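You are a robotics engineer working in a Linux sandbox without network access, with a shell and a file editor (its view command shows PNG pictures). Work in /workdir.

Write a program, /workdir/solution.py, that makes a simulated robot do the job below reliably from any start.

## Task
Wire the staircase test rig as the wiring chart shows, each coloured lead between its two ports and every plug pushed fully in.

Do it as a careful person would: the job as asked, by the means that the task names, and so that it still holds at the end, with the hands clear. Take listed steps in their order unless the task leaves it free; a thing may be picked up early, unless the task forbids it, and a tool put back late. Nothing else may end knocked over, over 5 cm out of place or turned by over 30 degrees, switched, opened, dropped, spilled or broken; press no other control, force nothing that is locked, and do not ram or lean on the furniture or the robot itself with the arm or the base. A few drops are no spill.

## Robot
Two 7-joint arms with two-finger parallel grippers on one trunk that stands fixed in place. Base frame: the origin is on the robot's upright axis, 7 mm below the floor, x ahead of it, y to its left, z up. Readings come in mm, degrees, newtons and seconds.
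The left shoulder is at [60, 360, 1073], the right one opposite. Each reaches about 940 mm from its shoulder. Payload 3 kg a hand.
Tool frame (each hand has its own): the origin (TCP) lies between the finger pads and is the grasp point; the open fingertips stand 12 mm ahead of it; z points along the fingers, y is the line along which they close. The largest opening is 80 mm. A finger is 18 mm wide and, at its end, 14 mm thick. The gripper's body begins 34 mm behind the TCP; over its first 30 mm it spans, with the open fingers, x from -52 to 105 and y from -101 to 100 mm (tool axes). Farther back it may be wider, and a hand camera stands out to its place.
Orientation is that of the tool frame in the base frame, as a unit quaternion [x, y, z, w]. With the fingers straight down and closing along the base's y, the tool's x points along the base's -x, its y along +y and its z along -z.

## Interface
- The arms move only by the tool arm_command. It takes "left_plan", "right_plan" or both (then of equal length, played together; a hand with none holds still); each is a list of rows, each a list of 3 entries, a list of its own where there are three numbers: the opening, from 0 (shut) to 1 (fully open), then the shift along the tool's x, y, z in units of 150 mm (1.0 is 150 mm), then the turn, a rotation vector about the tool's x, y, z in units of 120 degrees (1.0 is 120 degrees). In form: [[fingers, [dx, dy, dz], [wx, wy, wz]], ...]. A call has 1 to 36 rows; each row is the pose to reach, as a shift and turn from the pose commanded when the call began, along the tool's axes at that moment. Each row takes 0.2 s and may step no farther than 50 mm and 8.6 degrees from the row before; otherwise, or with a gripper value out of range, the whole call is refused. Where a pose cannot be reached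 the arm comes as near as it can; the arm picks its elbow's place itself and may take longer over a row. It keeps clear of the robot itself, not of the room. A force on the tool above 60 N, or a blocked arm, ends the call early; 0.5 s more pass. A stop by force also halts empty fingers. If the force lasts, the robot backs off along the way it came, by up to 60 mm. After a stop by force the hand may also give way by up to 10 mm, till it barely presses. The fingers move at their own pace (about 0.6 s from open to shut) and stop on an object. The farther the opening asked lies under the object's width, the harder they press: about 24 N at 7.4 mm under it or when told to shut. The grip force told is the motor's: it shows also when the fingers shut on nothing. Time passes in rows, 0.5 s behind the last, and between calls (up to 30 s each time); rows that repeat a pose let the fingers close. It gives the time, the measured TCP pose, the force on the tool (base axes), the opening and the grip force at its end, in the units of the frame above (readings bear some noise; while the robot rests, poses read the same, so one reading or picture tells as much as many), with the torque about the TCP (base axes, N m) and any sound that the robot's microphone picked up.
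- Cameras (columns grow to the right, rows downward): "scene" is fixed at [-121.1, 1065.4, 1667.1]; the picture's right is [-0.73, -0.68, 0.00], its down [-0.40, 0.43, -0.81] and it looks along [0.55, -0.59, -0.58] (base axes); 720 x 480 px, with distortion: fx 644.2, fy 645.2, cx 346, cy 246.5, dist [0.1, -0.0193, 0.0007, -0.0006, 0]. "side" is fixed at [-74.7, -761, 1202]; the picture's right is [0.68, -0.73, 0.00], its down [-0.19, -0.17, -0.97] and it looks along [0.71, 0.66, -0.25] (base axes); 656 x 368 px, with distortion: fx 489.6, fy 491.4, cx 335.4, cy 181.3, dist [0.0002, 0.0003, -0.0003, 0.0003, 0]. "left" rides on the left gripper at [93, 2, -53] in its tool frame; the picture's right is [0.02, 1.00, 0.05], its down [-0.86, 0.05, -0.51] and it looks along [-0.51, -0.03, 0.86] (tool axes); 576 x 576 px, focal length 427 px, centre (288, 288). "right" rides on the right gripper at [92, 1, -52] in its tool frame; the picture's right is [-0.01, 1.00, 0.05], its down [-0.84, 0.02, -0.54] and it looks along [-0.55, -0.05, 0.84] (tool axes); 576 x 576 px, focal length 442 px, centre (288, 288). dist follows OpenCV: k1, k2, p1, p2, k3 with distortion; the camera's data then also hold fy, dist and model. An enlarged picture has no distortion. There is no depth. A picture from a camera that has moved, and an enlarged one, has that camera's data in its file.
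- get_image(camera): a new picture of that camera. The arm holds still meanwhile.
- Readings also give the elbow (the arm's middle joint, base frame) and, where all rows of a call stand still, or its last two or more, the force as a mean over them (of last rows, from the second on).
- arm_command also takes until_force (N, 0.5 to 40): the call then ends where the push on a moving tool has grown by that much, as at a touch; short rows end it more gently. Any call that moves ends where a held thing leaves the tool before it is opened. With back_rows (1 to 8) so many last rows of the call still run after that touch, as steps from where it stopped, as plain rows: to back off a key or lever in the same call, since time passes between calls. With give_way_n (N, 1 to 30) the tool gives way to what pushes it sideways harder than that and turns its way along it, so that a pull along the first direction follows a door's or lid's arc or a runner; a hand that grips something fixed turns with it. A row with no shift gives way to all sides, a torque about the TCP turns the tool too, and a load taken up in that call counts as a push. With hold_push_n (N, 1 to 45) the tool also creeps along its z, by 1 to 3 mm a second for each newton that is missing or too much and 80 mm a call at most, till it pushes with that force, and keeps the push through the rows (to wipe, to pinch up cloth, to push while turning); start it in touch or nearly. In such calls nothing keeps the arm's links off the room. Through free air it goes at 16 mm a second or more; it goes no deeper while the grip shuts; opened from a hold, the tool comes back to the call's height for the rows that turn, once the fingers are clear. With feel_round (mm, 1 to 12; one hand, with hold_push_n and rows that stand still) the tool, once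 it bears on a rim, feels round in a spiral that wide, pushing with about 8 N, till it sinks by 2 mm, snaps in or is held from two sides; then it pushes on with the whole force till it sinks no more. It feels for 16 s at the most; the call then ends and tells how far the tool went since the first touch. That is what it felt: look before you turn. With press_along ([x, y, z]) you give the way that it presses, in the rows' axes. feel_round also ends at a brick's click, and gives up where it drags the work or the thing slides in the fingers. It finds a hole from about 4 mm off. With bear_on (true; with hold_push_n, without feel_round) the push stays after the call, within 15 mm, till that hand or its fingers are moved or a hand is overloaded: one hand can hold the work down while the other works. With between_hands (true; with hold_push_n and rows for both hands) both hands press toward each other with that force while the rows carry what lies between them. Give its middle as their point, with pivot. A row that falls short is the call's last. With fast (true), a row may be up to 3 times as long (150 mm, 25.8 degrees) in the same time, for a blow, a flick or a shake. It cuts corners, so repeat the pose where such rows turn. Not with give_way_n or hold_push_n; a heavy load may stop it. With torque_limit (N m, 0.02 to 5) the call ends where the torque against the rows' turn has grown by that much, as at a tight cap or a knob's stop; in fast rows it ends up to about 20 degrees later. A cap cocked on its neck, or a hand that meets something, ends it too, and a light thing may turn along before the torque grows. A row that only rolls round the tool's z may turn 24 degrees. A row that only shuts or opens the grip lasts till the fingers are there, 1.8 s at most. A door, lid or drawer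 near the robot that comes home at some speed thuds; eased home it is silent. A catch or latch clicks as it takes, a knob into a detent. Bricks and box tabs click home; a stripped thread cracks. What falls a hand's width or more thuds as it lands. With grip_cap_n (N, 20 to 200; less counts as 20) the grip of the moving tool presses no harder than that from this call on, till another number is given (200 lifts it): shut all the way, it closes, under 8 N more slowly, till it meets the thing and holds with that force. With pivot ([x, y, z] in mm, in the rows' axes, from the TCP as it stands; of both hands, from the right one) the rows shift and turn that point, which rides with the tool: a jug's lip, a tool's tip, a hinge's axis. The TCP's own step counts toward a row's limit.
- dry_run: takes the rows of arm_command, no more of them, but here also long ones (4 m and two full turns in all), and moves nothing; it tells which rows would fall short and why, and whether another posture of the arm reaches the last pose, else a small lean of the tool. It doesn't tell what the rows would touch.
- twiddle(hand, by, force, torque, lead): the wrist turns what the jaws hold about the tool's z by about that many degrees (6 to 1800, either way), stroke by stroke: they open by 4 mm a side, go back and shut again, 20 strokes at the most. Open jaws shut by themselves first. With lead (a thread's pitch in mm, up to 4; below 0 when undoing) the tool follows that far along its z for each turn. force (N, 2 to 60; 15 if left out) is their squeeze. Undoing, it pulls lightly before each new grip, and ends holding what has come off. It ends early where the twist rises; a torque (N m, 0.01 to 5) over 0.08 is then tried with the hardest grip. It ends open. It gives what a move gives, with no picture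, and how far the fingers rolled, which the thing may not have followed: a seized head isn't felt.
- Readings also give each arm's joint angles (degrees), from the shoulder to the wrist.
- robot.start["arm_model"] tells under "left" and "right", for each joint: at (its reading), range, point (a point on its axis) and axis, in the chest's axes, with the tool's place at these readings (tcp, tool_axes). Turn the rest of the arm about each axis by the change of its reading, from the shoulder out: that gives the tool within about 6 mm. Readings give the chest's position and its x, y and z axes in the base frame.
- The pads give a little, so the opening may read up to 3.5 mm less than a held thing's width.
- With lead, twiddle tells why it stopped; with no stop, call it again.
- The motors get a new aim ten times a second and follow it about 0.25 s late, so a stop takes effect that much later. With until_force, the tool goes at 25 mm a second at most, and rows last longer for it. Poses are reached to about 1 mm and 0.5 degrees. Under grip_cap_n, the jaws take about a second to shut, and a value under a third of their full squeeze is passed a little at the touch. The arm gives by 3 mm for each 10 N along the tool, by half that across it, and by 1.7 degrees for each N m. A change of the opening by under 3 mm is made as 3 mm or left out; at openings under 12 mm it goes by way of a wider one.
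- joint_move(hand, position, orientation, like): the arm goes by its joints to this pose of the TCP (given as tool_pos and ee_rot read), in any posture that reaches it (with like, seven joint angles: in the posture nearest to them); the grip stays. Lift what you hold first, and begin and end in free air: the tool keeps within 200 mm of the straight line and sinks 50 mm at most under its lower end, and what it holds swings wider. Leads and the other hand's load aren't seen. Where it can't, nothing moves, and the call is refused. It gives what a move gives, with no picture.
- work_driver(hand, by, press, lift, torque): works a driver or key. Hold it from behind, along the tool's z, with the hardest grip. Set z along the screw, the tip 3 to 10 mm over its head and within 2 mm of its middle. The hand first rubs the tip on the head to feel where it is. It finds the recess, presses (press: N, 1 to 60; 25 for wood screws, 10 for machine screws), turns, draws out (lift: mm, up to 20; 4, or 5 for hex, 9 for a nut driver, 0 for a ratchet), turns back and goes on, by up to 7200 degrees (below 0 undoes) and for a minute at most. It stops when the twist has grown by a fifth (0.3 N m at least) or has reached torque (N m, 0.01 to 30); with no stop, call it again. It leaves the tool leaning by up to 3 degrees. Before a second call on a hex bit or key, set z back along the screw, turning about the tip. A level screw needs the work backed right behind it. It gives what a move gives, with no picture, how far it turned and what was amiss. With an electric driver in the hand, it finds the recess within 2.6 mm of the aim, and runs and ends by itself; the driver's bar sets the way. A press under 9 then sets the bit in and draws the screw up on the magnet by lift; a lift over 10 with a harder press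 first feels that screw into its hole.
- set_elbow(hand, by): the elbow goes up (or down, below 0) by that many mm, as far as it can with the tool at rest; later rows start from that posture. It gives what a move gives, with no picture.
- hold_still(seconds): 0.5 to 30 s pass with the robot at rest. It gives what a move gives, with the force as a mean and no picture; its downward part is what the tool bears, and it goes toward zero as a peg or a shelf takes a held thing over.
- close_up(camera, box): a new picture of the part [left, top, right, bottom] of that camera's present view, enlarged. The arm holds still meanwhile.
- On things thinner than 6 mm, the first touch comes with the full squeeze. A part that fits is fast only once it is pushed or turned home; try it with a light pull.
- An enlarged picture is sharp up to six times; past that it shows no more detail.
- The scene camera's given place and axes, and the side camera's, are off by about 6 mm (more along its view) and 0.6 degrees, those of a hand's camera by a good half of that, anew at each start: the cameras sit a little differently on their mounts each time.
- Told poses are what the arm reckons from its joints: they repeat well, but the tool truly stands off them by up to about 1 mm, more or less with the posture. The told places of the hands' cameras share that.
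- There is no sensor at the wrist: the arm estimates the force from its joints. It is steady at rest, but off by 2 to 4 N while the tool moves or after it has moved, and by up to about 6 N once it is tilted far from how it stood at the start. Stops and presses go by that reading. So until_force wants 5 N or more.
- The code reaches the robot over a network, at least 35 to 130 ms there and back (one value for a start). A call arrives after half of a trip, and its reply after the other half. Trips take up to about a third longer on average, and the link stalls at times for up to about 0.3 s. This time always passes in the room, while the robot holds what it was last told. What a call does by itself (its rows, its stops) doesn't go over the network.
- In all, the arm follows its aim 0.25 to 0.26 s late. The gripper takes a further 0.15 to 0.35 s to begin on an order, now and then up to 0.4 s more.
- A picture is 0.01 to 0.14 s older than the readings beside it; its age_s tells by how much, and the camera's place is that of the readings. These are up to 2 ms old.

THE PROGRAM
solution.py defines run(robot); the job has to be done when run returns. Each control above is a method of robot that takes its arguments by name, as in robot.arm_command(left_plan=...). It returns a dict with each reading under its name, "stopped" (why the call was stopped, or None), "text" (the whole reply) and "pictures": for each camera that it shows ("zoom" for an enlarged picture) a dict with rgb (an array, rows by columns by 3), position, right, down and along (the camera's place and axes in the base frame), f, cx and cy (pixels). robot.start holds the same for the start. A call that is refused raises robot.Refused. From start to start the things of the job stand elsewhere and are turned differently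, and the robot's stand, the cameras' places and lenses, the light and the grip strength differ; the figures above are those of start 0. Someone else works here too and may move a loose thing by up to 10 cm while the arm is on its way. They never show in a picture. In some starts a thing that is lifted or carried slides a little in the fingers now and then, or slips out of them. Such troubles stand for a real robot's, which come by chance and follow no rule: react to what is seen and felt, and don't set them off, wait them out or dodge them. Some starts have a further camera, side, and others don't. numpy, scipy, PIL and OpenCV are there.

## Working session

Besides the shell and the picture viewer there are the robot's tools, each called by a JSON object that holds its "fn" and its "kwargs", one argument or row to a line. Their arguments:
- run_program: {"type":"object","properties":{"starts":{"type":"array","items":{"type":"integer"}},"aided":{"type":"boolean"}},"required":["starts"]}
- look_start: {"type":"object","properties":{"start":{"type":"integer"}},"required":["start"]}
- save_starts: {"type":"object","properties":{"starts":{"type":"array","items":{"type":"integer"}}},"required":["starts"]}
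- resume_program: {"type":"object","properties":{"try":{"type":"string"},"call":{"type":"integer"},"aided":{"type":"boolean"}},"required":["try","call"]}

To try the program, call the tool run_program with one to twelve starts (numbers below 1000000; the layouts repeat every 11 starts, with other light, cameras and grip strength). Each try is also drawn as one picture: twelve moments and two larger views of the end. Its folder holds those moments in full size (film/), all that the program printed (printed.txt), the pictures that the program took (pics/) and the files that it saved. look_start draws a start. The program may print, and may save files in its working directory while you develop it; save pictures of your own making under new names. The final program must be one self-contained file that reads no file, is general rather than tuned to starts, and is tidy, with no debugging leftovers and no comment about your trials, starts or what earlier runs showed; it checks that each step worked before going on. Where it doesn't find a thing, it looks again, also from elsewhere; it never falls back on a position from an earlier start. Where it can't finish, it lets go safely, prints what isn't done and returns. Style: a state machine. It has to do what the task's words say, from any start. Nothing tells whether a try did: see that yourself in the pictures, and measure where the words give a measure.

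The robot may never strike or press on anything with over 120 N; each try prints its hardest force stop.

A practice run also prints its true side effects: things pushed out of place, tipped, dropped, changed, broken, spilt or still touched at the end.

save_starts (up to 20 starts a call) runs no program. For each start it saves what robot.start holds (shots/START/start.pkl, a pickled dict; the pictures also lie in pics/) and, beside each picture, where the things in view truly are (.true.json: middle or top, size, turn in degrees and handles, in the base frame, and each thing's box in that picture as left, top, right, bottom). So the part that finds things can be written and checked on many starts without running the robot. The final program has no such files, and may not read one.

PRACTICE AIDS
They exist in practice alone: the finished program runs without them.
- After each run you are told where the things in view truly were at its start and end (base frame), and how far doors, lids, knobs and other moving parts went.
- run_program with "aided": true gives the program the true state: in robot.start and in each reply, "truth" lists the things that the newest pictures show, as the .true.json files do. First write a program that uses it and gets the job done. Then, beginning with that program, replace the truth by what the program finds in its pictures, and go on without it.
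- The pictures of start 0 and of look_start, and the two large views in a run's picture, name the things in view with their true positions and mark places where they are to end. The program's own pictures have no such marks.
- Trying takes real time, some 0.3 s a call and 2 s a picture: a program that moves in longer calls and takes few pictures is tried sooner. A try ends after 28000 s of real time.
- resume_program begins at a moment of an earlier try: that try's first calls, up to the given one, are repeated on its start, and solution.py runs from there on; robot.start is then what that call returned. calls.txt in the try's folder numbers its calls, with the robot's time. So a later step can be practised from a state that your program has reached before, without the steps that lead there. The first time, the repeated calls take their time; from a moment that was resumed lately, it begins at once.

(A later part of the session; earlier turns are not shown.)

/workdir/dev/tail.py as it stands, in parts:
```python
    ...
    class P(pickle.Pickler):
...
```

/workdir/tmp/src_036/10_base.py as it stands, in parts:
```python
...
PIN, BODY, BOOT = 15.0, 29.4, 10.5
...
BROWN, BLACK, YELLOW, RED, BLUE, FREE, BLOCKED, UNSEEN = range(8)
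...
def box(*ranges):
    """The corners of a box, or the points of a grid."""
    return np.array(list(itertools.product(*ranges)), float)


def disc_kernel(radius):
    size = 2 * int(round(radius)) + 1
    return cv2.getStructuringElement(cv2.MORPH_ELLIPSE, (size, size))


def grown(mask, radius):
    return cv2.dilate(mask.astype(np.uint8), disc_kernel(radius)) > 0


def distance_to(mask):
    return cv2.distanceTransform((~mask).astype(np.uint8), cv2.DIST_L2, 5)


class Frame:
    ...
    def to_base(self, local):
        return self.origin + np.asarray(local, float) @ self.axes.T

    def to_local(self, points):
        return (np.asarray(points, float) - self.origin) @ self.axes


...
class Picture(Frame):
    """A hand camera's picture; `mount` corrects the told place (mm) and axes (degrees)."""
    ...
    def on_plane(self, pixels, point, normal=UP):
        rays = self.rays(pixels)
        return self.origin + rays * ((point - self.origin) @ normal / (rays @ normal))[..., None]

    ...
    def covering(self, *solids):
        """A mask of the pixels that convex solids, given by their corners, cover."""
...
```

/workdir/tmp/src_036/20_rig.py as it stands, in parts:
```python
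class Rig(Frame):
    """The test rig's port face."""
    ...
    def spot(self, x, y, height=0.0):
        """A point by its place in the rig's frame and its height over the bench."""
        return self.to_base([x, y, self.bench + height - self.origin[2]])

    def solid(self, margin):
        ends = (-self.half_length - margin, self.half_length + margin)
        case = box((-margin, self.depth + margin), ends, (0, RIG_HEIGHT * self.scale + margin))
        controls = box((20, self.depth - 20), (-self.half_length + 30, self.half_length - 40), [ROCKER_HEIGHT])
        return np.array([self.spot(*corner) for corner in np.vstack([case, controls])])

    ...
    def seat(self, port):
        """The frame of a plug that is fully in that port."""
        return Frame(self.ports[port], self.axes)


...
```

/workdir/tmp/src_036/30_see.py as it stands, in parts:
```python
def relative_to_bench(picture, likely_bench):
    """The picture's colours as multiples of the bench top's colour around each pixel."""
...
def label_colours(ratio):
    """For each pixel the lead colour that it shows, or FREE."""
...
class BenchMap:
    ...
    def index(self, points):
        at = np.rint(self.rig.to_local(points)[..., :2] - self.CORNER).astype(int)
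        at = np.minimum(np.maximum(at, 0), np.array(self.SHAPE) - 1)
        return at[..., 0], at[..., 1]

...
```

```bash
cd /workdir && cat > dev/sv.py <<'EOF'
exec(open('/workdir/dev/replay.py').read())
import multiprocessing as mp
cv2.setNumThreads(1)
RUNS=sorted(f[:-4] for f in os.listdir('/workdir/tmp/sv'))
def load(run):
    D=pickle.load(open(f'/workdir/tmp/sv/{run}.pkl','rb')); D['rig']=Rig(*D['rig']); return D
def pic(e): return Picture(dict(e['data'],rgb=cv2.imdecode(e['data']['rgb'],1)),e['mount'])
def ratio_of(D,e,p):
    rig=D['rig']; around=box((-BODY-BOOT-3,0),(-10,10),(-10,10))
    hidden=p.covering(rig.solid(4.0),*e['fingers'],*(rig.seat(q).to_base(around) for q in e['seated']))
    lb=~hidden&p.covering(np.array([rig.spot(x,y) for x,y in box((-180,200),(-560,560))]))
    return relative_to_bench(p,lb),hidden,lb
EOF
cat > tmp/t23.py <<'EOF'
exec(open('/workdir/dev/sv.py').read())
def one(run):
    D=load(run); rig=D['rig']; out=[]
    for e in D['pics']:
        p=pic(e); ratio,hidden,lb=ratio_of(D,e,p)
        if lb.sum()<1000: continue
        r,g,b=np.moveaxis(ratio,-1,0); hue=np.clip((g-b)/np.maximum(r-b,.05),-.1,1.5)
        red=(hue<=.62)&((r-g)/r>.17)&((r-b)/r>.17)&(g<.9)&~hidden
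        rows,cols=np.nonzero(red); X=p.on_plane(np.c_[cols,rows],rig.spot(0,0,6)); L=rig.to_local(X)
        th=distance_to(~red)[rows,cols]*p.to_local(X)[:,2]/p.f
        for c,s in((BROWN,1),(RED,-1)):
            m=(th>3.3)&(th<9)&(L[:,0]>-190)&(L[:,0]<200)&(s*L[:,1]>235)&(s*L[:,1]<480)
            if m.sum()>25: out.append((run,e['i'],e['state'],c,np.median(ratio[rows[m],cols[m]],axis=0),np.median(p.rgb[lb],axis=0),np.percentile(((r-g)/r+.5*(r-1-hue))[rows[m],cols[m]],[25,50,75])))
    return out
with mp.Pool(2) as P: O=sum(P.map(one,RUNS,1),[])
pickle.dump(O,open('/workdir/tmp/rb.pkl','wb'))
EOF
time python3 tmp/t23.py; cat > tmp/t24.py <<'EOF'
import pickle,numpy as np,cv2
O=pickle.load(open('/workdir/tmp/rb.pkl','rb'))
R=np.array([o[4] for o in O]); c=np.array([o[3] for o in O]); Bn=np.array([o[5] for o in O]); V=np.array([o[6] for o in O]); run=np.array([o[0] for o in O])
L=np.log(R); LB=np.log(Bn); hue=(R[:,1]-R[:,2])/(R[:,0]-R[:,2])
def plot(x,y,t):
    im=np.full((480,480,3),255,np.uint8); lo=np.percentile([x,y],.1,axis=1); hi=np.percentile([x,y],99.9,axis=1)
    for a,b,k,r in zip(x,y,c,run): cv2.circle(im,(int(20+440*(a-lo[0])/(hi[0]-lo[0])),int(460-420*(b-lo[1])/(hi[1]-lo[1]))),2 if r=='036_start91' else 1,(0,160,0) if r=='036_start91' else (0,0,255) if k else (120,60,0),-1)
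    cv2.putText(im,f'{t} x{lo[0]:.2f}..{hi[0]:.2f} y{lo[1]:.2f}..{hi[1]:.2f}',(3,14),0,.45,(0,0,0)); return im
cv2.imwrite('/workdir/tmp/m.png',np.hstack([plot(LB[:,0]-LB[:,1],V[:,1],'benchRG,measure'),plot(L[:,0]-L[:,1],L[:,1]-L[:,2],'RG,GB'),plot(L[:,0],L[:,2],'R,B'),plot(L[:,0]-L[:,1]+LB[:,0]-LB[:,1],L[:,1]-L[:,2]+LB[:,1]-LB[:,2],'raw RG,GB')]))
EOF
python3 tmp/t24.py
```

```text
real	0m47.833s
user	1m31.062s
sys	0m2.165s
```

View /workdir/tmp/m.png

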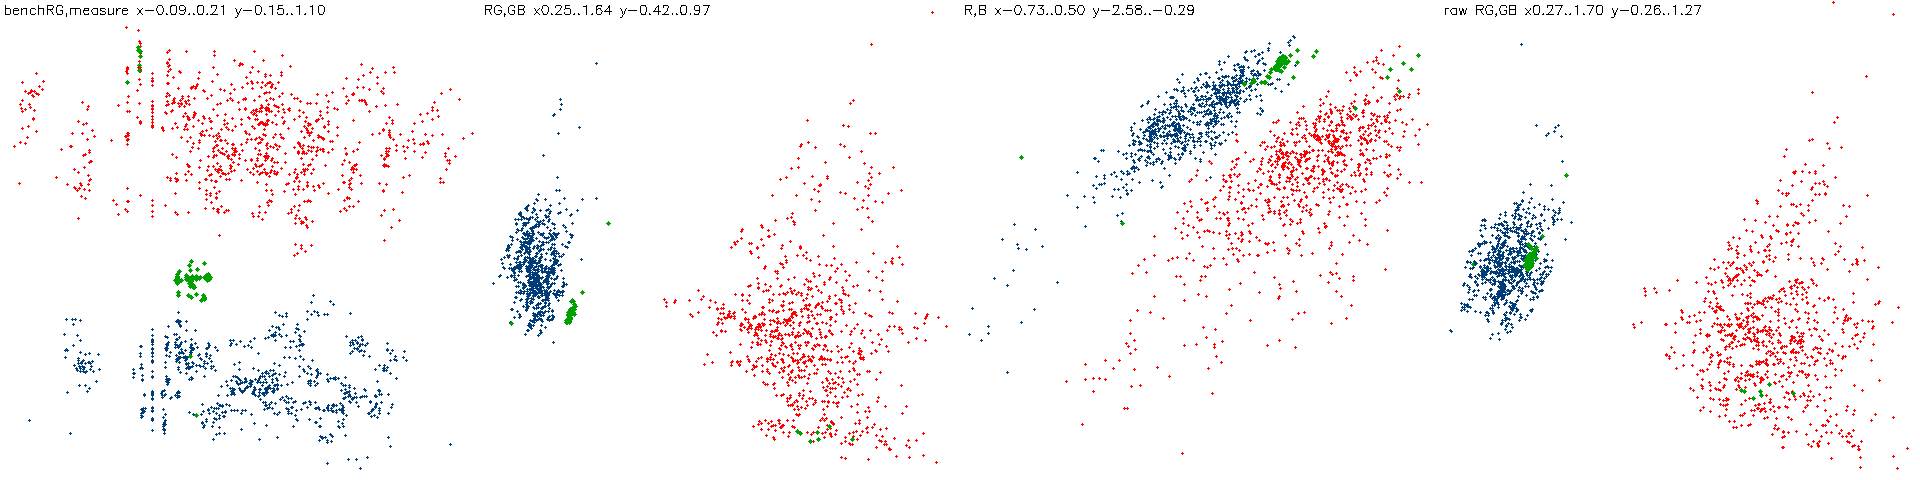

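```bash
cd /workdir && cat > tmp/t25.py <<'EOF'
exec(open('/workdir/dev/sv.py').read())
def one(run):
    D=load(run); rig=D['rig']; out=[]; rng=np.random.default_rng(0)
    for e in D['pics']:
        p=pic(e); ratio,hidden,lb=ratio_of(D,e,p)
        if lb.sum()<1000: continue
        lab=label_colours(ratio)
        r,g,b=np.moveaxis(ratio,-1,0); hue=np.clip((g-b)/np.maximum(r-b,.05),-.1,1.5)
        red=(hue<=.62)&((r-g)/r>.17)&((r-b)/r>.17)&(g<.9)&~grown((lab==YELLOW)|(lab==BLUE),2)
        w=red.astype(np.float32); G=lambda a: cv2.GaussianBlur(a.astype(np.float32),(0,0),4)
        cov=G(w); F=[G(w*f)/(cov+1e-6) for f in (np.log(r/g),np.log(g/b),np.log(r),hue)]+[cov]
        rows,cols=np.nonzero(red&~hidden); X=p.on_plane(np.c_[cols,rows],rig.spot(0,0,4)); L=rig.to_local(X)
        mmpp=p.to_local(X)[:,2]/p.f; th=cv2.dilate(distance_to(~red),disc_kernel(4))[rows,cols]*mmpp
        n,pa,st,_=cv2.connectedComponentsWithStats(red.astype(np.uint8)); big=st[pa,4][rows,cols]*mmpp**2>150
        for c,s in((BROWN,1),(RED,-1)):
            m=np.flatnonzero(big&(mmpp>0)&(th<10)&(L[:,0]>-150)&(L[:,0]<200)&(s*L[:,1]>np.where(L[:,0]<-10,40,245))&(s*L[:,1]<480))
            m=rng.permutation(m)[:250]
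            out.append(np.c_[np.full(len(m),RUNS.index(run)),np.full(len(m),e['i']),np.full(len(m),c==RED),lab[rows[m],cols[m]],th[m],mmpp[m],np.transpose([f[rows[m],cols[m]] for f in F])])
    return np.vstack(out).astype(np.float32)
with mp.Pool(2) as P: O=np.vstack(P.map(one,RUNS,1))
np.save('/workdir/tmp/rb.npy',O); print(O.shape)
EOF
time python3 tmp/t25.py; cat > tmp/t26.py <<'EOF'
import numpy as np,os
from scipy import optimize
RUNS=sorted(f[9:-4] for f in os.listdir('/workdir/tmp/sv')); RUNS=[f[9:-4] for f in sorted(os.listdir('/workdir/tmp/sv'))]
O=np.load('/workdir/tmp/rb.npy').astype(float); run,i,y,lab,th,mm=O[:,:6].T; F=O[:,6:]; s=2*y-1
def rep(name,bad):
    o=name
    for t,m in(('plug',th>4),('cord',th<=4)):
        for c in(0,1):
            e=np.array([bad[m&(run==k)&(y==c)].mean() for k in range(len(RUNS))]); w=np.argsort(-e)[:2]
            o+=f" | {t} {'br'[c]} {e.mean()*100:.2f}% "+' '.join(f'{RUNS[k]}:{e[k]*100:.0f}' for k in w)
    print(o)
rep('now',np.where(y>0,lab==0,lab==3))
for cols in([0,1,2],[0,4],[0,1,4],[0,3,4],[0,1,2,4],[0,2,3,4]):
    X=np.c_[F[:,cols],np.ones(len(F))]; Xs,ss=X[::5],s[::5]
    def f(w):
        z=ss*(Xs@w); p=.998/(1+np.exp(-np.clip(z,-50,50)))+.001; q=(p-.001)/.998
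        return -np.log(p).mean()+1e-6*w[:-1]@w[:-1], -(Xs*(ss*.998*q*(1-q)/p)[:,None]).mean(0)+2e-6*np.r_[w[:-1],0]
    w0=np.zeros(X.shape[1]); w0[0],w0[-1]=10,-5
    w=optimize.minimize(f,w0,jac=True).x; w/=w[0]; rep(f'{cols} {w.round(2)}',s*(X@w)<0)
EOF
python3 tmp/t26.py 2>/dev/null
```

```text
(756694, 11)
now | plug b 0.66% 91:37 43:0 | plug r 0.09% 94:4 42:1 | cord b 0.03% 43:1 91:1 | cord r 1.03% 71:10 25:7
[0, 1, 2] [ 1.   -0.61 -0.11 -0.45] | plug b 0.01% 62:1 25:0 | plug r 0.08% 94:4 25:0 | cord b 0.01% 62:0 60:0 | cord r 0.46% 71:9 58:6
[0, 4] [ 1.   -0.32 -0.32] | plug b 0.08% 86:4 91:1 | plug r 0.07% 94:4 33:1 | cord b 0.01% 60:0 91:0 | cord r 0.46% 71:6 33:5
[0, 1, 4] [ 1.   -0.49 -0.31 -0.28] | plug b 0.00% 91:0 25:0 | plug r 0.05% 94:3 25:0 | cord b 0.00% 60:0 62:0 | cord r 0.24% 58:5 94:4
[0, 3, 4] [ 1.   -0.57 -0.37 -0.23] | plug b 0.00% 91:0 25:0 | plug r 0.05% 94:3 25:0 | cord b 0.01% 60:0 91:0 | cord r 0.20% 58:5 94:4
[0, 1, 2, 4] [ 1.   -0.48 -0.02 -0.29 -0.29] | plug b 0.00% 91:0 25:0 | plug r 0.05% 94:3 25:0 | cord b 0.00% 60:0 70:0 | cord r 0.24% 58:4 94:4
[0, 2, 3, 4] [ 1.   -0.03 -0.6  -0.35 -0.24] | plug b 0.00% 91:0 25:0 | plug r 0.05% 94:3 25:0 | cord b 0.01% 60:0 91:0 | cord r 0.19% 58:5 94:4
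real	1m21.393s
user	2m38.187s
sys	0m1.309s
```

```bash
cd /workdir && ls && wc -l src/* && cat src/30_see.py
```

```text
dev
pics
runs
shots
solution.py
src
start0
tmp
  311 src/10_base.py
  118 src/20_rig.py
   41 src/25_chart.py
  301 src/30_see.py
  313 src/40_plan.py
  552 src/50_machine.py
 1636 total
def relative_to_bench(picture, likely_bench):
    """The picture's colours as multiples of the bench top's colour around each pixel."""
    rgb = cv2.GaussianBlur(picture.rgb.astype(np.float32), (0, 0), 0.7) + 2.0
    small = cv2.resize(rgb, None, fx=0.25, fy=0.25, interpolation=cv2.INTER_AREA)
    typical = np.median(rgb[likely_bench] if likely_bench.any() else rgb.reshape(-1, 3), axis=0)
    bench = np.broadcast_to(typical, small.shape)
    for _ in range(3):
        change = np.log(small / bench)
        alike = ((np.ptp(change, axis=2) < 0.1) & (np.abs(change.mean(axis=2)) < 0.25)).astype(np.float32)
        weight = cv2.GaussianBlur(alike, (0, 0), 8)[..., None]
        bench = (cv2.GaussianBlur(small * alike[..., None], (0, 0), 8) + 1e-3 * typical) / (weight + 1e-3)
    return rgb / cv2.resize(bench, rgb.shape[1::-1])


def label_colours(ratio):
    """For each pixel the lead colour that it shows, or FREE."""
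    r, g, b = np.moveaxis(ratio, -1, 0)
    hue = np.clip((g - b) / np.maximum(r - b, 0.05), -0.1, 1.5)
    reddish = (hue <= 0.62) & ((r - g) / r > 0.17) & ((r - b) / r > 0.17) & (g < 0.9)
    vivid = reddish & ((r - g) / r + 0.5 * (r - 1 - hue) > 0.38)
    vivid_around, reddish_around = (cv2.GaussianBlur(mask.astype(np.float32), (0, 0), 4) for mask in (vivid, reddish))
    on_red_lead = vivid_around > 0.25 * reddish_around
    labels = np.full(r.shape, FREE, np.uint8)
    labels[((b - r) / b > 0.62) | (((b - r) / b > 0.42) & (b > 0.95))] = BLUE
    labels[(hue > 0.62) & ((r - b) / r > 0.42) & (r > 0.6)] = YELLOW
    labels[vivid & on_red_lead] = RED
    labels[~grown(labels != FREE, 2) & reddish & ~on_red_lead] = BROWN
    labels[~grown(labels != FREE, 2) & (np.maximum(r, g) < np.where(b > 1.15 * r, 0.64, 0.56))] = BLACK
    return labels


def plug_solids(scale, roll):
    """Points on a plug's rounded body, rolled about its axis, and on its boot."""
    ball = np.array([heading(yaw, pitch) for yaw in range(0, 360, 18) for pitch in range(-90, 91, 18)])
    core = HALF_BODY - BODY_ROUNDING
    corners = box((BODY_ROUNDING - BODY, -BODY_ROUNDING), (-core, core), (-core, core))
    body = (corners[:, None] + BODY_ROUNDING * ball).reshape(-1, 3)
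    ring = np.array([heading(90, pitch) for pitch in range(0, 360, 15)])
    boot = np.vstack([ring * BOOT_RADII[0] - [BODY, 0, 0], ring * BOOT_RADII[1] - [BODY + BOOT, 0, 0]])
    return Rotation.from_euler("x", roll, degrees=True).apply(body) * scale, boot * scale


def plug_outline(picture, plug, solids):
    """Pixels along a plug's outline, a millimetre apart, and the outward step of a millimetre at each."""
    per_mm = picture.f / picture.to_local(plug.origin)[2]
    hulls = [cv2.convexHull(picture.project(plug.to_base(solid)).astype(np.float32))[:, 0] for solid in solids]
    cord = picture.project(plug.to_base([solids[1][:, 0].min(), 0, 0]))
    pixels, normals = [], []
    for hull, other in zip(hulls, hulls[::-1]):
        edges = np.roll(hull, -1, axis=0) - hull
        lengths = np.linalg.norm(edges, axis=1) + 1e-9
        starts = np.r_[0, np.cumsum(lengths)]
        along = np.arange(0, starts[-1], per_mm)
        edge = np.searchsorted(starts, along, "right") - 1
        direction = edges[edge] / lengths[edge, None]
        points = hull[edge] + direction * (along - starts[edge])[:, None]
        keep = np.array([cv2.pointPolygonTest(other, tuple(point), True) < -0.5 * per_mm for point in points.tolist()])
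        keep &= np.linalg.norm(points - cord, axis=1) > 0.9 * BOOT_RADII[1] * per_mm
        pixels.append(points[keep])
        normals.append(direction[keep][:, ::-1] * [per_mm, -per_mm])
    return np.vstack(pixels), np.vstack(normals)


def fit_plug(picture, likeness, hidden, plug, scale, turn_axis, stages, trust=0.0):
    """Shifts and turns a plug in the plane across `turn_axis` till `likeness` falls most across its outline.

    Each stage gives the reach of the shifts along and across the plug and their step, then the reach
    and the step of the turns, then the rolls to try. `trust` is the price of each millimetre or degree.
    Also gives the share of the visible outline that is borne out, and that outline's length.
    """
    def values(image, pixels):
        return cv2.remap(image, pixels.astype(np.float32), None, cv2.INTER_LINEAR)

    def span(reach, step):
        return np.arange(-reach, reach + step / 2, step)

    visible = (~hidden).astype(np.float32)
    share = length = 0.0
    for along, across, step, turn_reach, turn_step, rolls in stages:
        middle = plug.to_base([-BODY / 2, 0, 0])
        per_mm = picture.f / picture.to_local(middle)[2]
        band = max(1.0, step)
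        soft = cv2.GaussianBlur(likeness.astype(np.float32), (0, 0), 0.6 * band * per_mm)
        directions = [plug.axes[:, 0], np.cross(turn_axis, plug.axes[:, 0])]
        shifts = box(span(along, step), span(across, step)) @ directions
        moves = (picture.project(middle + shifts) - picture.project(middle))[:, None]
        options = []
        for solids, angle in itertools.product([plug_solids(scale, roll) for roll in rolls], span(turn_reach, turn_step)):
            axes = Rotation.from_rotvec(angle * turn_axis, degrees=True).as_matrix() @ plug.axes
            turned = Frame(middle + axes[:, 0] * BODY / 2, axes)
            pixels, normals = plug_outline(picture, turned, solids)
            seen = values(visible, pixels + moves)
            inside, outside = (values(soft, pixels + moves + way * normals) for way in (-band, band))
            support, flaws = (seen * (inside - outside)).sum(axis=1), (seen * (1 - inside) ** 2).sum(axis=1)
            score = (support - flaws) / (seen.sum(axis=1) + 10.0) - trust * (np.linalg.norm(shifts, axis=1) + abs(angle))
            k = score.argmax()
            options.append((score[k], support[k], seen[k].sum(), Frame(turned.origin + shifts[k], axes)))
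        _, support, length, plug = max(options, key=lambda option: option[0])
        share = support / max(length, 1.0)
    return plug, share, length


# Which way each lead's colour differs from the bench's, in log red/green, green/blue and brightness.
LEAD_TINTS = np.array([[0.8, 0.6, 0], [-0.1, -0.2, -0.97], [0.1, 1.0, 0], [1.0, -0.05, 0], [-0.65, -0.76, 0]])


def likeness_to(picture, colour, plug):
    """From 0 to 1: how much each pixel looks like the plug of that colour that is about there."""
    r, g, b = np.moveaxis(np.log(cv2.GaussianBlur(picture.rgb.astype(np.float32), (0, 0), 0.7) + 6.0), -1, 0)
    looks = np.dstack([r - g, g - b, np.max([r, g, b], axis=0) * (colour == BLACK)])
    looks -= np.median(looks[picture.covering(plug.to_base(box((-90, 0), (-40, 40), (-40, 10))))], axis=0)
    along = looks @ LEAD_TINTS[colour]
    strength = along - 0.8 * np.linalg.norm(looks - along[..., None] * LEAD_TINTS[colour], axis=2)
    level = np.percentile(strength[picture.covering(plug.to_base(box((-45, 5), (-7, 7), (-7, 7))))], 88)
    return np.clip((strength / max(level, 0.25) - 0.2) / 0.5, 0, 1)


def moving_likeness(colour, first, plug_then, picture, plug):
    """The likeness to a held plug, without what stayed behind when it was moved since the first picture."""
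    pixels = np.moveaxis(np.indices(picture.rgb.shape[:2])[::-1], 0, -1)
    places_then = picture.on_plane(pixels, plug.origin, plug.axes[:, 1]) + plug_then.origin - plug.origin
    before = first.resample(likeness_to(first, colour, plug_then).astype(np.float32), places_then)
    return np.minimum(likeness_to(picture, colour, plug), cv2.dilate(before, disc_kernel(2)))


def find_lying_plugs(picture, labels, colour, rig):
    """What looks like plugs of one colour lying on the bench, the clearest first."""
    mask = labels == colour
    hidden = (labels == UNSEEN) | grown((labels < FREE) & (labels != BLACK) & ~mask, 1)
    level = (rig.bench + HALF_BODY * rig.scale) * UP
    rows, cols = np.nonzero(mask)
    places = picture.on_plane(np.column_stack([cols, rows]), level)
    thickness = distance_to(~mask)[rows, cols] * picture.to_local(places)[:, 2] / picture.f
    found = []
    for _ in range(8):
        if not len(thickness) or thickness.max() < 0.7 * HALF_BODY:
            break
        place = places[thickness.argmax()]
        start = Frame.pointing(place + [BODY / 2, 0, 0], 0.0)
        plug, share, length = fit_plug(picture, mask, hidden, start, rig.scale, UP,
                                       [(14, 14, 2.0, 175, 10, [0]), (3, 3, 0.5, 10, 2, [0, 45])])
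        thickness[np.linalg.norm(places - place, axis=1) < 8] = 0
        middle = plug.to_base([-BODY / 2, 0, 0])
        known = any(np.linalg.norm(other.to_local(middle) + [BODY / 2, 0, 0]) < 10 for other, _ in found)
        if share > 0.5 and length > 50 and not known:
            found.append((plug, share))
            local = plug.to_local(places)
            thickness[(np.abs(local[:, 0] + BODY / 2) < BODY / 2 + 4) & (np.abs(local[:, 1]) < HALF_BODY + 2)] = 0
    return [plug for plug, _ in sorted(found, key=lambda item: -item[1])]


class BenchMap:
    """What lies where on the bench, and how high it stands, in cells of 1 mm along the rig's axes."""

    CORNER = np.array([-260.0, -820.0])
    SHAPE = (600, 1640)
    FOOTPRINT = np.vstack([box(np.arange(-BODY, 0, 0.5), np.arange(-6, 6.1, 0.5), [0]),
                           box(np.arange(-BODY - BOOT, PIN, 0.5), np.arange(-1.5, 1.6, 0.5), [0])])

    def __init__(self, rig, chart_row):
        self.rig, self.chart_row = rig, chart_row
        self.cells = np.full(self.SHAPE, UNSEEN, np.uint8)
        self.plugs = {colour: [] for colour in range(len(COLOURS))}
        self.x, self.y = np.indices(self.SHAPE) + self.CORNER[:, None, None]
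        self.grid = self.x[..., None] * rig.inward + self.y[..., None] * rig.leftward + rig.spot(0, 0, CORD_RADIUS)
        self.tops, self.room = self.heights([]), self.room_for(None)

    def index(self, points):
        at = np.rint(self.rig.to_local(points)[..., :2] - self.CORNER).astype(int)
        at = np.minimum(np.maximum(at, 0), np.array(self.SHAPE) - 1)
        return at[..., 0], at[..., 1]

    def heights(self, taken_ports):
        """The height of what stands on each cell or within 6 mm of it; leads don't count."""
        rig, x, y = self.rig, np.abs(self.x - self.rig.depth / 2), np.abs(self.y)
        tops = np.full(self.SHAPE, -100.0, np.float32)
        tops[(self.cells == BLOCKED) & (self.x > -100) & (rig.distance(self.grid) > 30)] = 400.0
        left, right = self.chart_row
        on_chart = Frame.pointing((left + right) / 2, yaw_of(left - right) - 90).to_local(self.grid)
        tops[(on_chart[..., 0] > -CHART_FRONT) & (np.abs(on_chart[..., 1]) < apart(left, right) / 2 + CHART_SIDE)] = 400.0
        tops[(x < 14) & (y < rig.half_length + 24)] = BRACKET_HEIGHT
        tops[(x < rig.depth / 2) & (y < rig.half_length)] = RIG_HEIGHT * rig.scale
        tops[(x < rig.depth / 2 - 8) & (y < rig.half_length - 18)] = ROCKER_HEIGHT * rig.scale
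        for port in taken_ports:
            beside = np.abs(self.y - PORT_Y[port] * rig.scale)
            tops[(beside < HALF_BODY) & (self.x <= 0) & (self.x > -BODY - BOOT)] = PORT_HEIGHT + HALF_BODY
        return cv2.dilate(tops, disc_kernel(6))

    def room_for(self, colour, leads_only=False):
        """How far each cell lies from all but that lead; specks don't count."""
        taken = self.cells < FREE if leads_only else self.cells != FREE
        if colour is not None:
            taken &= ~grown(self.cells == colour, 3)
        _, patches, sizes, _ = cv2.connectedComponentsWithStats(taken.astype(np.uint8))
        return distance_to(taken & (sizes[patches, cv2.CC_STAT_AREA] > 8))

    def clears(self, points):
        return bool(np.all(points[..., 2] - self.rig.bench > self.tops[self.index(points)] + 4.0))

    def block_beyond_edge(self):
        """The bench's front edge runs along the rig; it is where the rows of cells cease to be mostly free."""
        front = self.cells[self.x[:, 0] < -140]
        beyond = np.flatnonzero((front == FREE).sum(axis=1) < 0.4 * (front != UNSEEN).sum(axis=1))
        self.cells[:beyond.max(initial=-1) + 1] = BLOCKED

    def update(self, picture, fingers, taken_ports):
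        """Enters what the picture shows."""
        rig = self.rig
        around_plug = box((-BODY - BOOT - 3, 0), (-10, 10), (-10, 10))
        hidden = picture.covering(rig.solid(4.0), *fingers,
                                  *(rig.seat(port).to_base(around_plug) for port in taken_ports))
        ratio = relative_to_bench(picture, ~hidden & picture.covering(
            np.array([rig.spot(x, y) for x, y in box((-180, 200), (-560, 560))])))
        labels = label_colours(ratio)
        change = np.log(ratio)
        strange = (np.ptp(change, axis=2) > 0.16) | (change.mean(axis=2) > 0.2) | (change.mean(axis=2) < -0.42)
        labels[(labels == FREE) & strange] = BLOCKED
        labels[hidden] = UNSEEN

        pixels = np.clip(picture.project(self.grid), -1e4, 1e4).astype(np.float32)
        offset = self.grid - picture.origin
        pixels[np.hypot(offset[..., 0], offset[..., 1]) > -2.2 * offset[..., 2]] = -1e4
        pixels[[0, -1]] = pixels[:, [0, -1]] = -1e4
        cells = cv2.remap(labels, pixels, None, cv2.INTER_NEAREST, borderValue=UNSEEN)
        seen = cells != UNSEEN
        bulky = (distance_to(distance_to(cells == FREE) > 22) < 25) & (cells != FREE) & seen
        _, patches, sizes, _ = cv2.connectedComponentsWithStats(bulky.astype(np.uint8))
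        bulky &= sizes[patches, cv2.CC_STAT_AREA] > 900

        rows, cols = np.nonzero(labels < FREE)
        at = self.index(picture.on_plane(np.column_stack([cols, rows]), rig.spot(0, 0, CORD_RADIUS)))
        no_lead = bulky[at] | ~seen[at]
        labels[rows[no_lead], cols[no_lead]] = BLOCKED
        shown = {colour: find_lying_plugs(picture, labels, colour, rig) for colour in self.plugs}

        # A plug is entered with its true outline, not with the wider one that a slanted view gives it.
        for colour, plugs in shown.items():
            for plug in plugs:
                own = picture.covering(plug.to_base(box((-BODY, 1), (-8, 8), (-7, 7))))
                labels[own & ((labels == colour) | (labels == BLACK))] = FREE
        cells = cv2.remap(labels, pixels, None, cv2.INTER_NEAREST, borderValue=UNSEEN)
        cells[cells == BLOCKED] = FREE
        cells[bulky] = BLOCKED
        self.cells[seen] = cells[seen]
        self.block_beyond_edge()
        well_seen = distance_to(~seen) > 12
        for colour, plugs in shown.items():
            plugs = [plug for plug in plugs if len(self.trace(colour, plug, 60.0)) > 3
                     or any(apart(plug.origin, known.origin) < 15 for known in self.plugs[colour])]
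            earlier = [plug for plug in self.plugs[colour]
                       if not well_seen[self.index(plug.to_base(box((-BODY - BOOT, 0), [0], [0])))].all()
                       and all(np.linalg.norm(plug.origin - new.origin) > 10 for new in plugs)]
            self.plugs[colour] = (plugs + earlier)[:2]
            for plug in plugs:
                at = self.index(plug.to_base(self.FOOTPRINT * rig.scale))
                self.cells[at] = np.where(self.cells[at] < FREE, self.cells[at], colour)
        self.tops, self.room = self.heights(taken_ports), self.room_for(None)

    def trace(self, colour, plug, longest):
        """Points along the cord, 4 mm apart, from a plug's boot on for as far as the cord shows."""
        own = cv2.GaussianBlur((self.cells == colour).astype(np.float32), (0, 0), 1.3)
        covered = grown((self.cells < FREE) & (self.cells != colour), 2) | (self.cells > FREE)
        worth = np.maximum(np.minimum(own, 0.8) - 0.3, np.where(covered, -0.05, -0.6))
        turns = np.array([0, -5, 5, -12, 12, -22, 22.0])
        paths = plug.to_base([[[-(BODY + BOOT) * self.rig.scale, 0, 0]]])
        yaws, scores = np.array([yaw_of(-plug.axes[:, 0])]), np.zeros(1)
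        best, best_score = paths[0], 0.0
        for _ in range(int(longest / 4)):
            parent = np.repeat(np.arange(len(paths)), len(turns))
            turn = np.tile(turns, len(paths))
            yaws = yaws[parent] + turn
            ends = paths[parent, -1] + 4.0 * np.column_stack(
                [np.cos(np.radians(yaws)), np.sin(np.radians(yaws)), np.zeros(len(yaws))])
            gain = worth[self.index(ends)]
            visited = np.linalg.norm(paths[parent] - ends[:, None], axis=2).min(axis=1) < 3.0
            scores = scores[parent] + np.where(visited, np.minimum(gain, 0), gain) - (turn / 40) ** 2
            order = np.argsort(-scores)
            _, first = np.unique(np.rint(np.c_[ends[order, :2], yaws[order] / 8]), axis=0, return_index=True)
            keep = order[np.sort(first)[:50]]
            paths = np.concatenate([paths[parent[keep]], ends[keep, None]], axis=1)
            yaws, scores = yaws[keep], scores[keep]
            if scores[0] > best_score:
                best, best_score = paths[0], scores[0]
        return best

    def is_entangled(self, colour, plug):
        """Whether a plug, or the cord behind it, touches another lead."""
        line = np.vstack([plug.to_base(box(range(0, -40, -4), [0], [0])), self.trace(colour, plug, 80.0)])
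        return self.room_for(colour, leads_only=True)[self.index(line)].min() < 8

    def lies_under(self, colour, others):
        """Whether one of the other leads crosses above this one: near its loose plugs, and farther along."""
        gap = ~grown(self.cells == colour, 1) & grown(np.isin(self.cells, others), 1)
        near = far = 0
        for plug in self.plugs[colour]:
            line = np.vstack([plug.to_base(box(range(0, -40, -4), [0], [0])), self.trace(colour, plug, CORD_LENGTH / 2)])
            covered = gap[self.index(np.linspace(line[:-1], line[1:], 4, endpoint=False))].sum(axis=0)
            near, far = near + covered[:22].sum(), far + covered[22:].sum()
        return near > 1, far > 1
```

```bash
cd /workdir && cat dev/build.sh dev/sv.py dev/ed.py && ls dev tmp | head -150
```

```text
#!/bin/bash
# usage: build.sh [final] | build.sh "python options"
cd /workdir
if [ "$1" = final ]; then cat src/*.py > solution.py; else (cat src/*.py; sed "s/^#OPTIONS/$1/" dev/tail.py) > solution.py; fi
python3 -m pyflakes solution.py 2>/dev/null; python3 -c "import ast;ast.parse(open('solution.py').read())"; wc -l solution.py
exec(open('/workdir/dev/replay.py').read())
import multiprocessing as mp
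cv2.setNumThreads(1)
RUNS=sorted(f[:-4] for f in os.listdir('/workdir/tmp/sv'))
def load(run):
    D=pickle.load(open(f'/workdir/tmp/sv/{run}.pkl','rb')); D['rig']=Rig(*D['rig']); return D
def pic(e): return Picture(dict(e['data'],rgb=cv2.imdecode(e['data']['rgb'],1)),e['mount'])
def ratio_of(D,e,p):
    rig=D['rig']; around=box((-BODY-BOOT-3,0),(-10,10),(-10,10))
    hidden=p.covering(rig.solid(4.0),*e['fingers'],*(rig.seat(q).to_base(around) for q in e['seated']))
    lb=~hidden&p.covering(np.array([rig.spot(x,y) for x,y in box((-180,200),(-560,560))]))
    return relative_to_bench(p,lb),hidden,lb
B='/workdir/src/10_base.py'; G='/workdir/src/20_rig.py'; C='/workdir/src/25_chart.py'; S='/workdir/src/30_see.py'; P='/workdir/src/40_plan.py'; M='/workdir/src/50_machine.py'; T='/workdir/dev/tail.py'
def sub(f,a,b):
    s=open(f).read(); assert s.count(a)==1,(f,s.count(a),a); open(f,'w').write(s.replace(a,b))
def between(f,a,b,new):
    s=open(f).read(); i=s.index(a); j=s.index(b,i) if b else len(s); open(f,'w').write(s[:i]+new+s[j:])
dev:
base.py
build.sh
data.py
ed.py
exp.py
log.py
log.sh
maps.py
mont.py
pics.py
ports0.py
replay.py
resume.py
survey.py
sv.py
tail.py
tr.sh

tmp:
a1.py
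cling.py
col.pkl
col.py
col2.py
e0.py
e1.py
first.py
m.png
m1.png
p30.py
p31.py
p32.py
rb.npy
rb.pkl
scenes0.png
scenes1.png
scenes2.png
src_010
src_012
src_024
src_029
src_036
sv
t1.py
t10.py
t11.py
t12.py
t13.py
t14.py
t15.py
t16.py
t17.py
t18.py
t19.py
t2.py
t20.py
t21.py
t22.py
t23.py
t24.py
t25.py
t26.py
t3.py
t4.py
t5.py
t6.py
t7.py
t8.py
t9.py
t9r.py
tr.py
```

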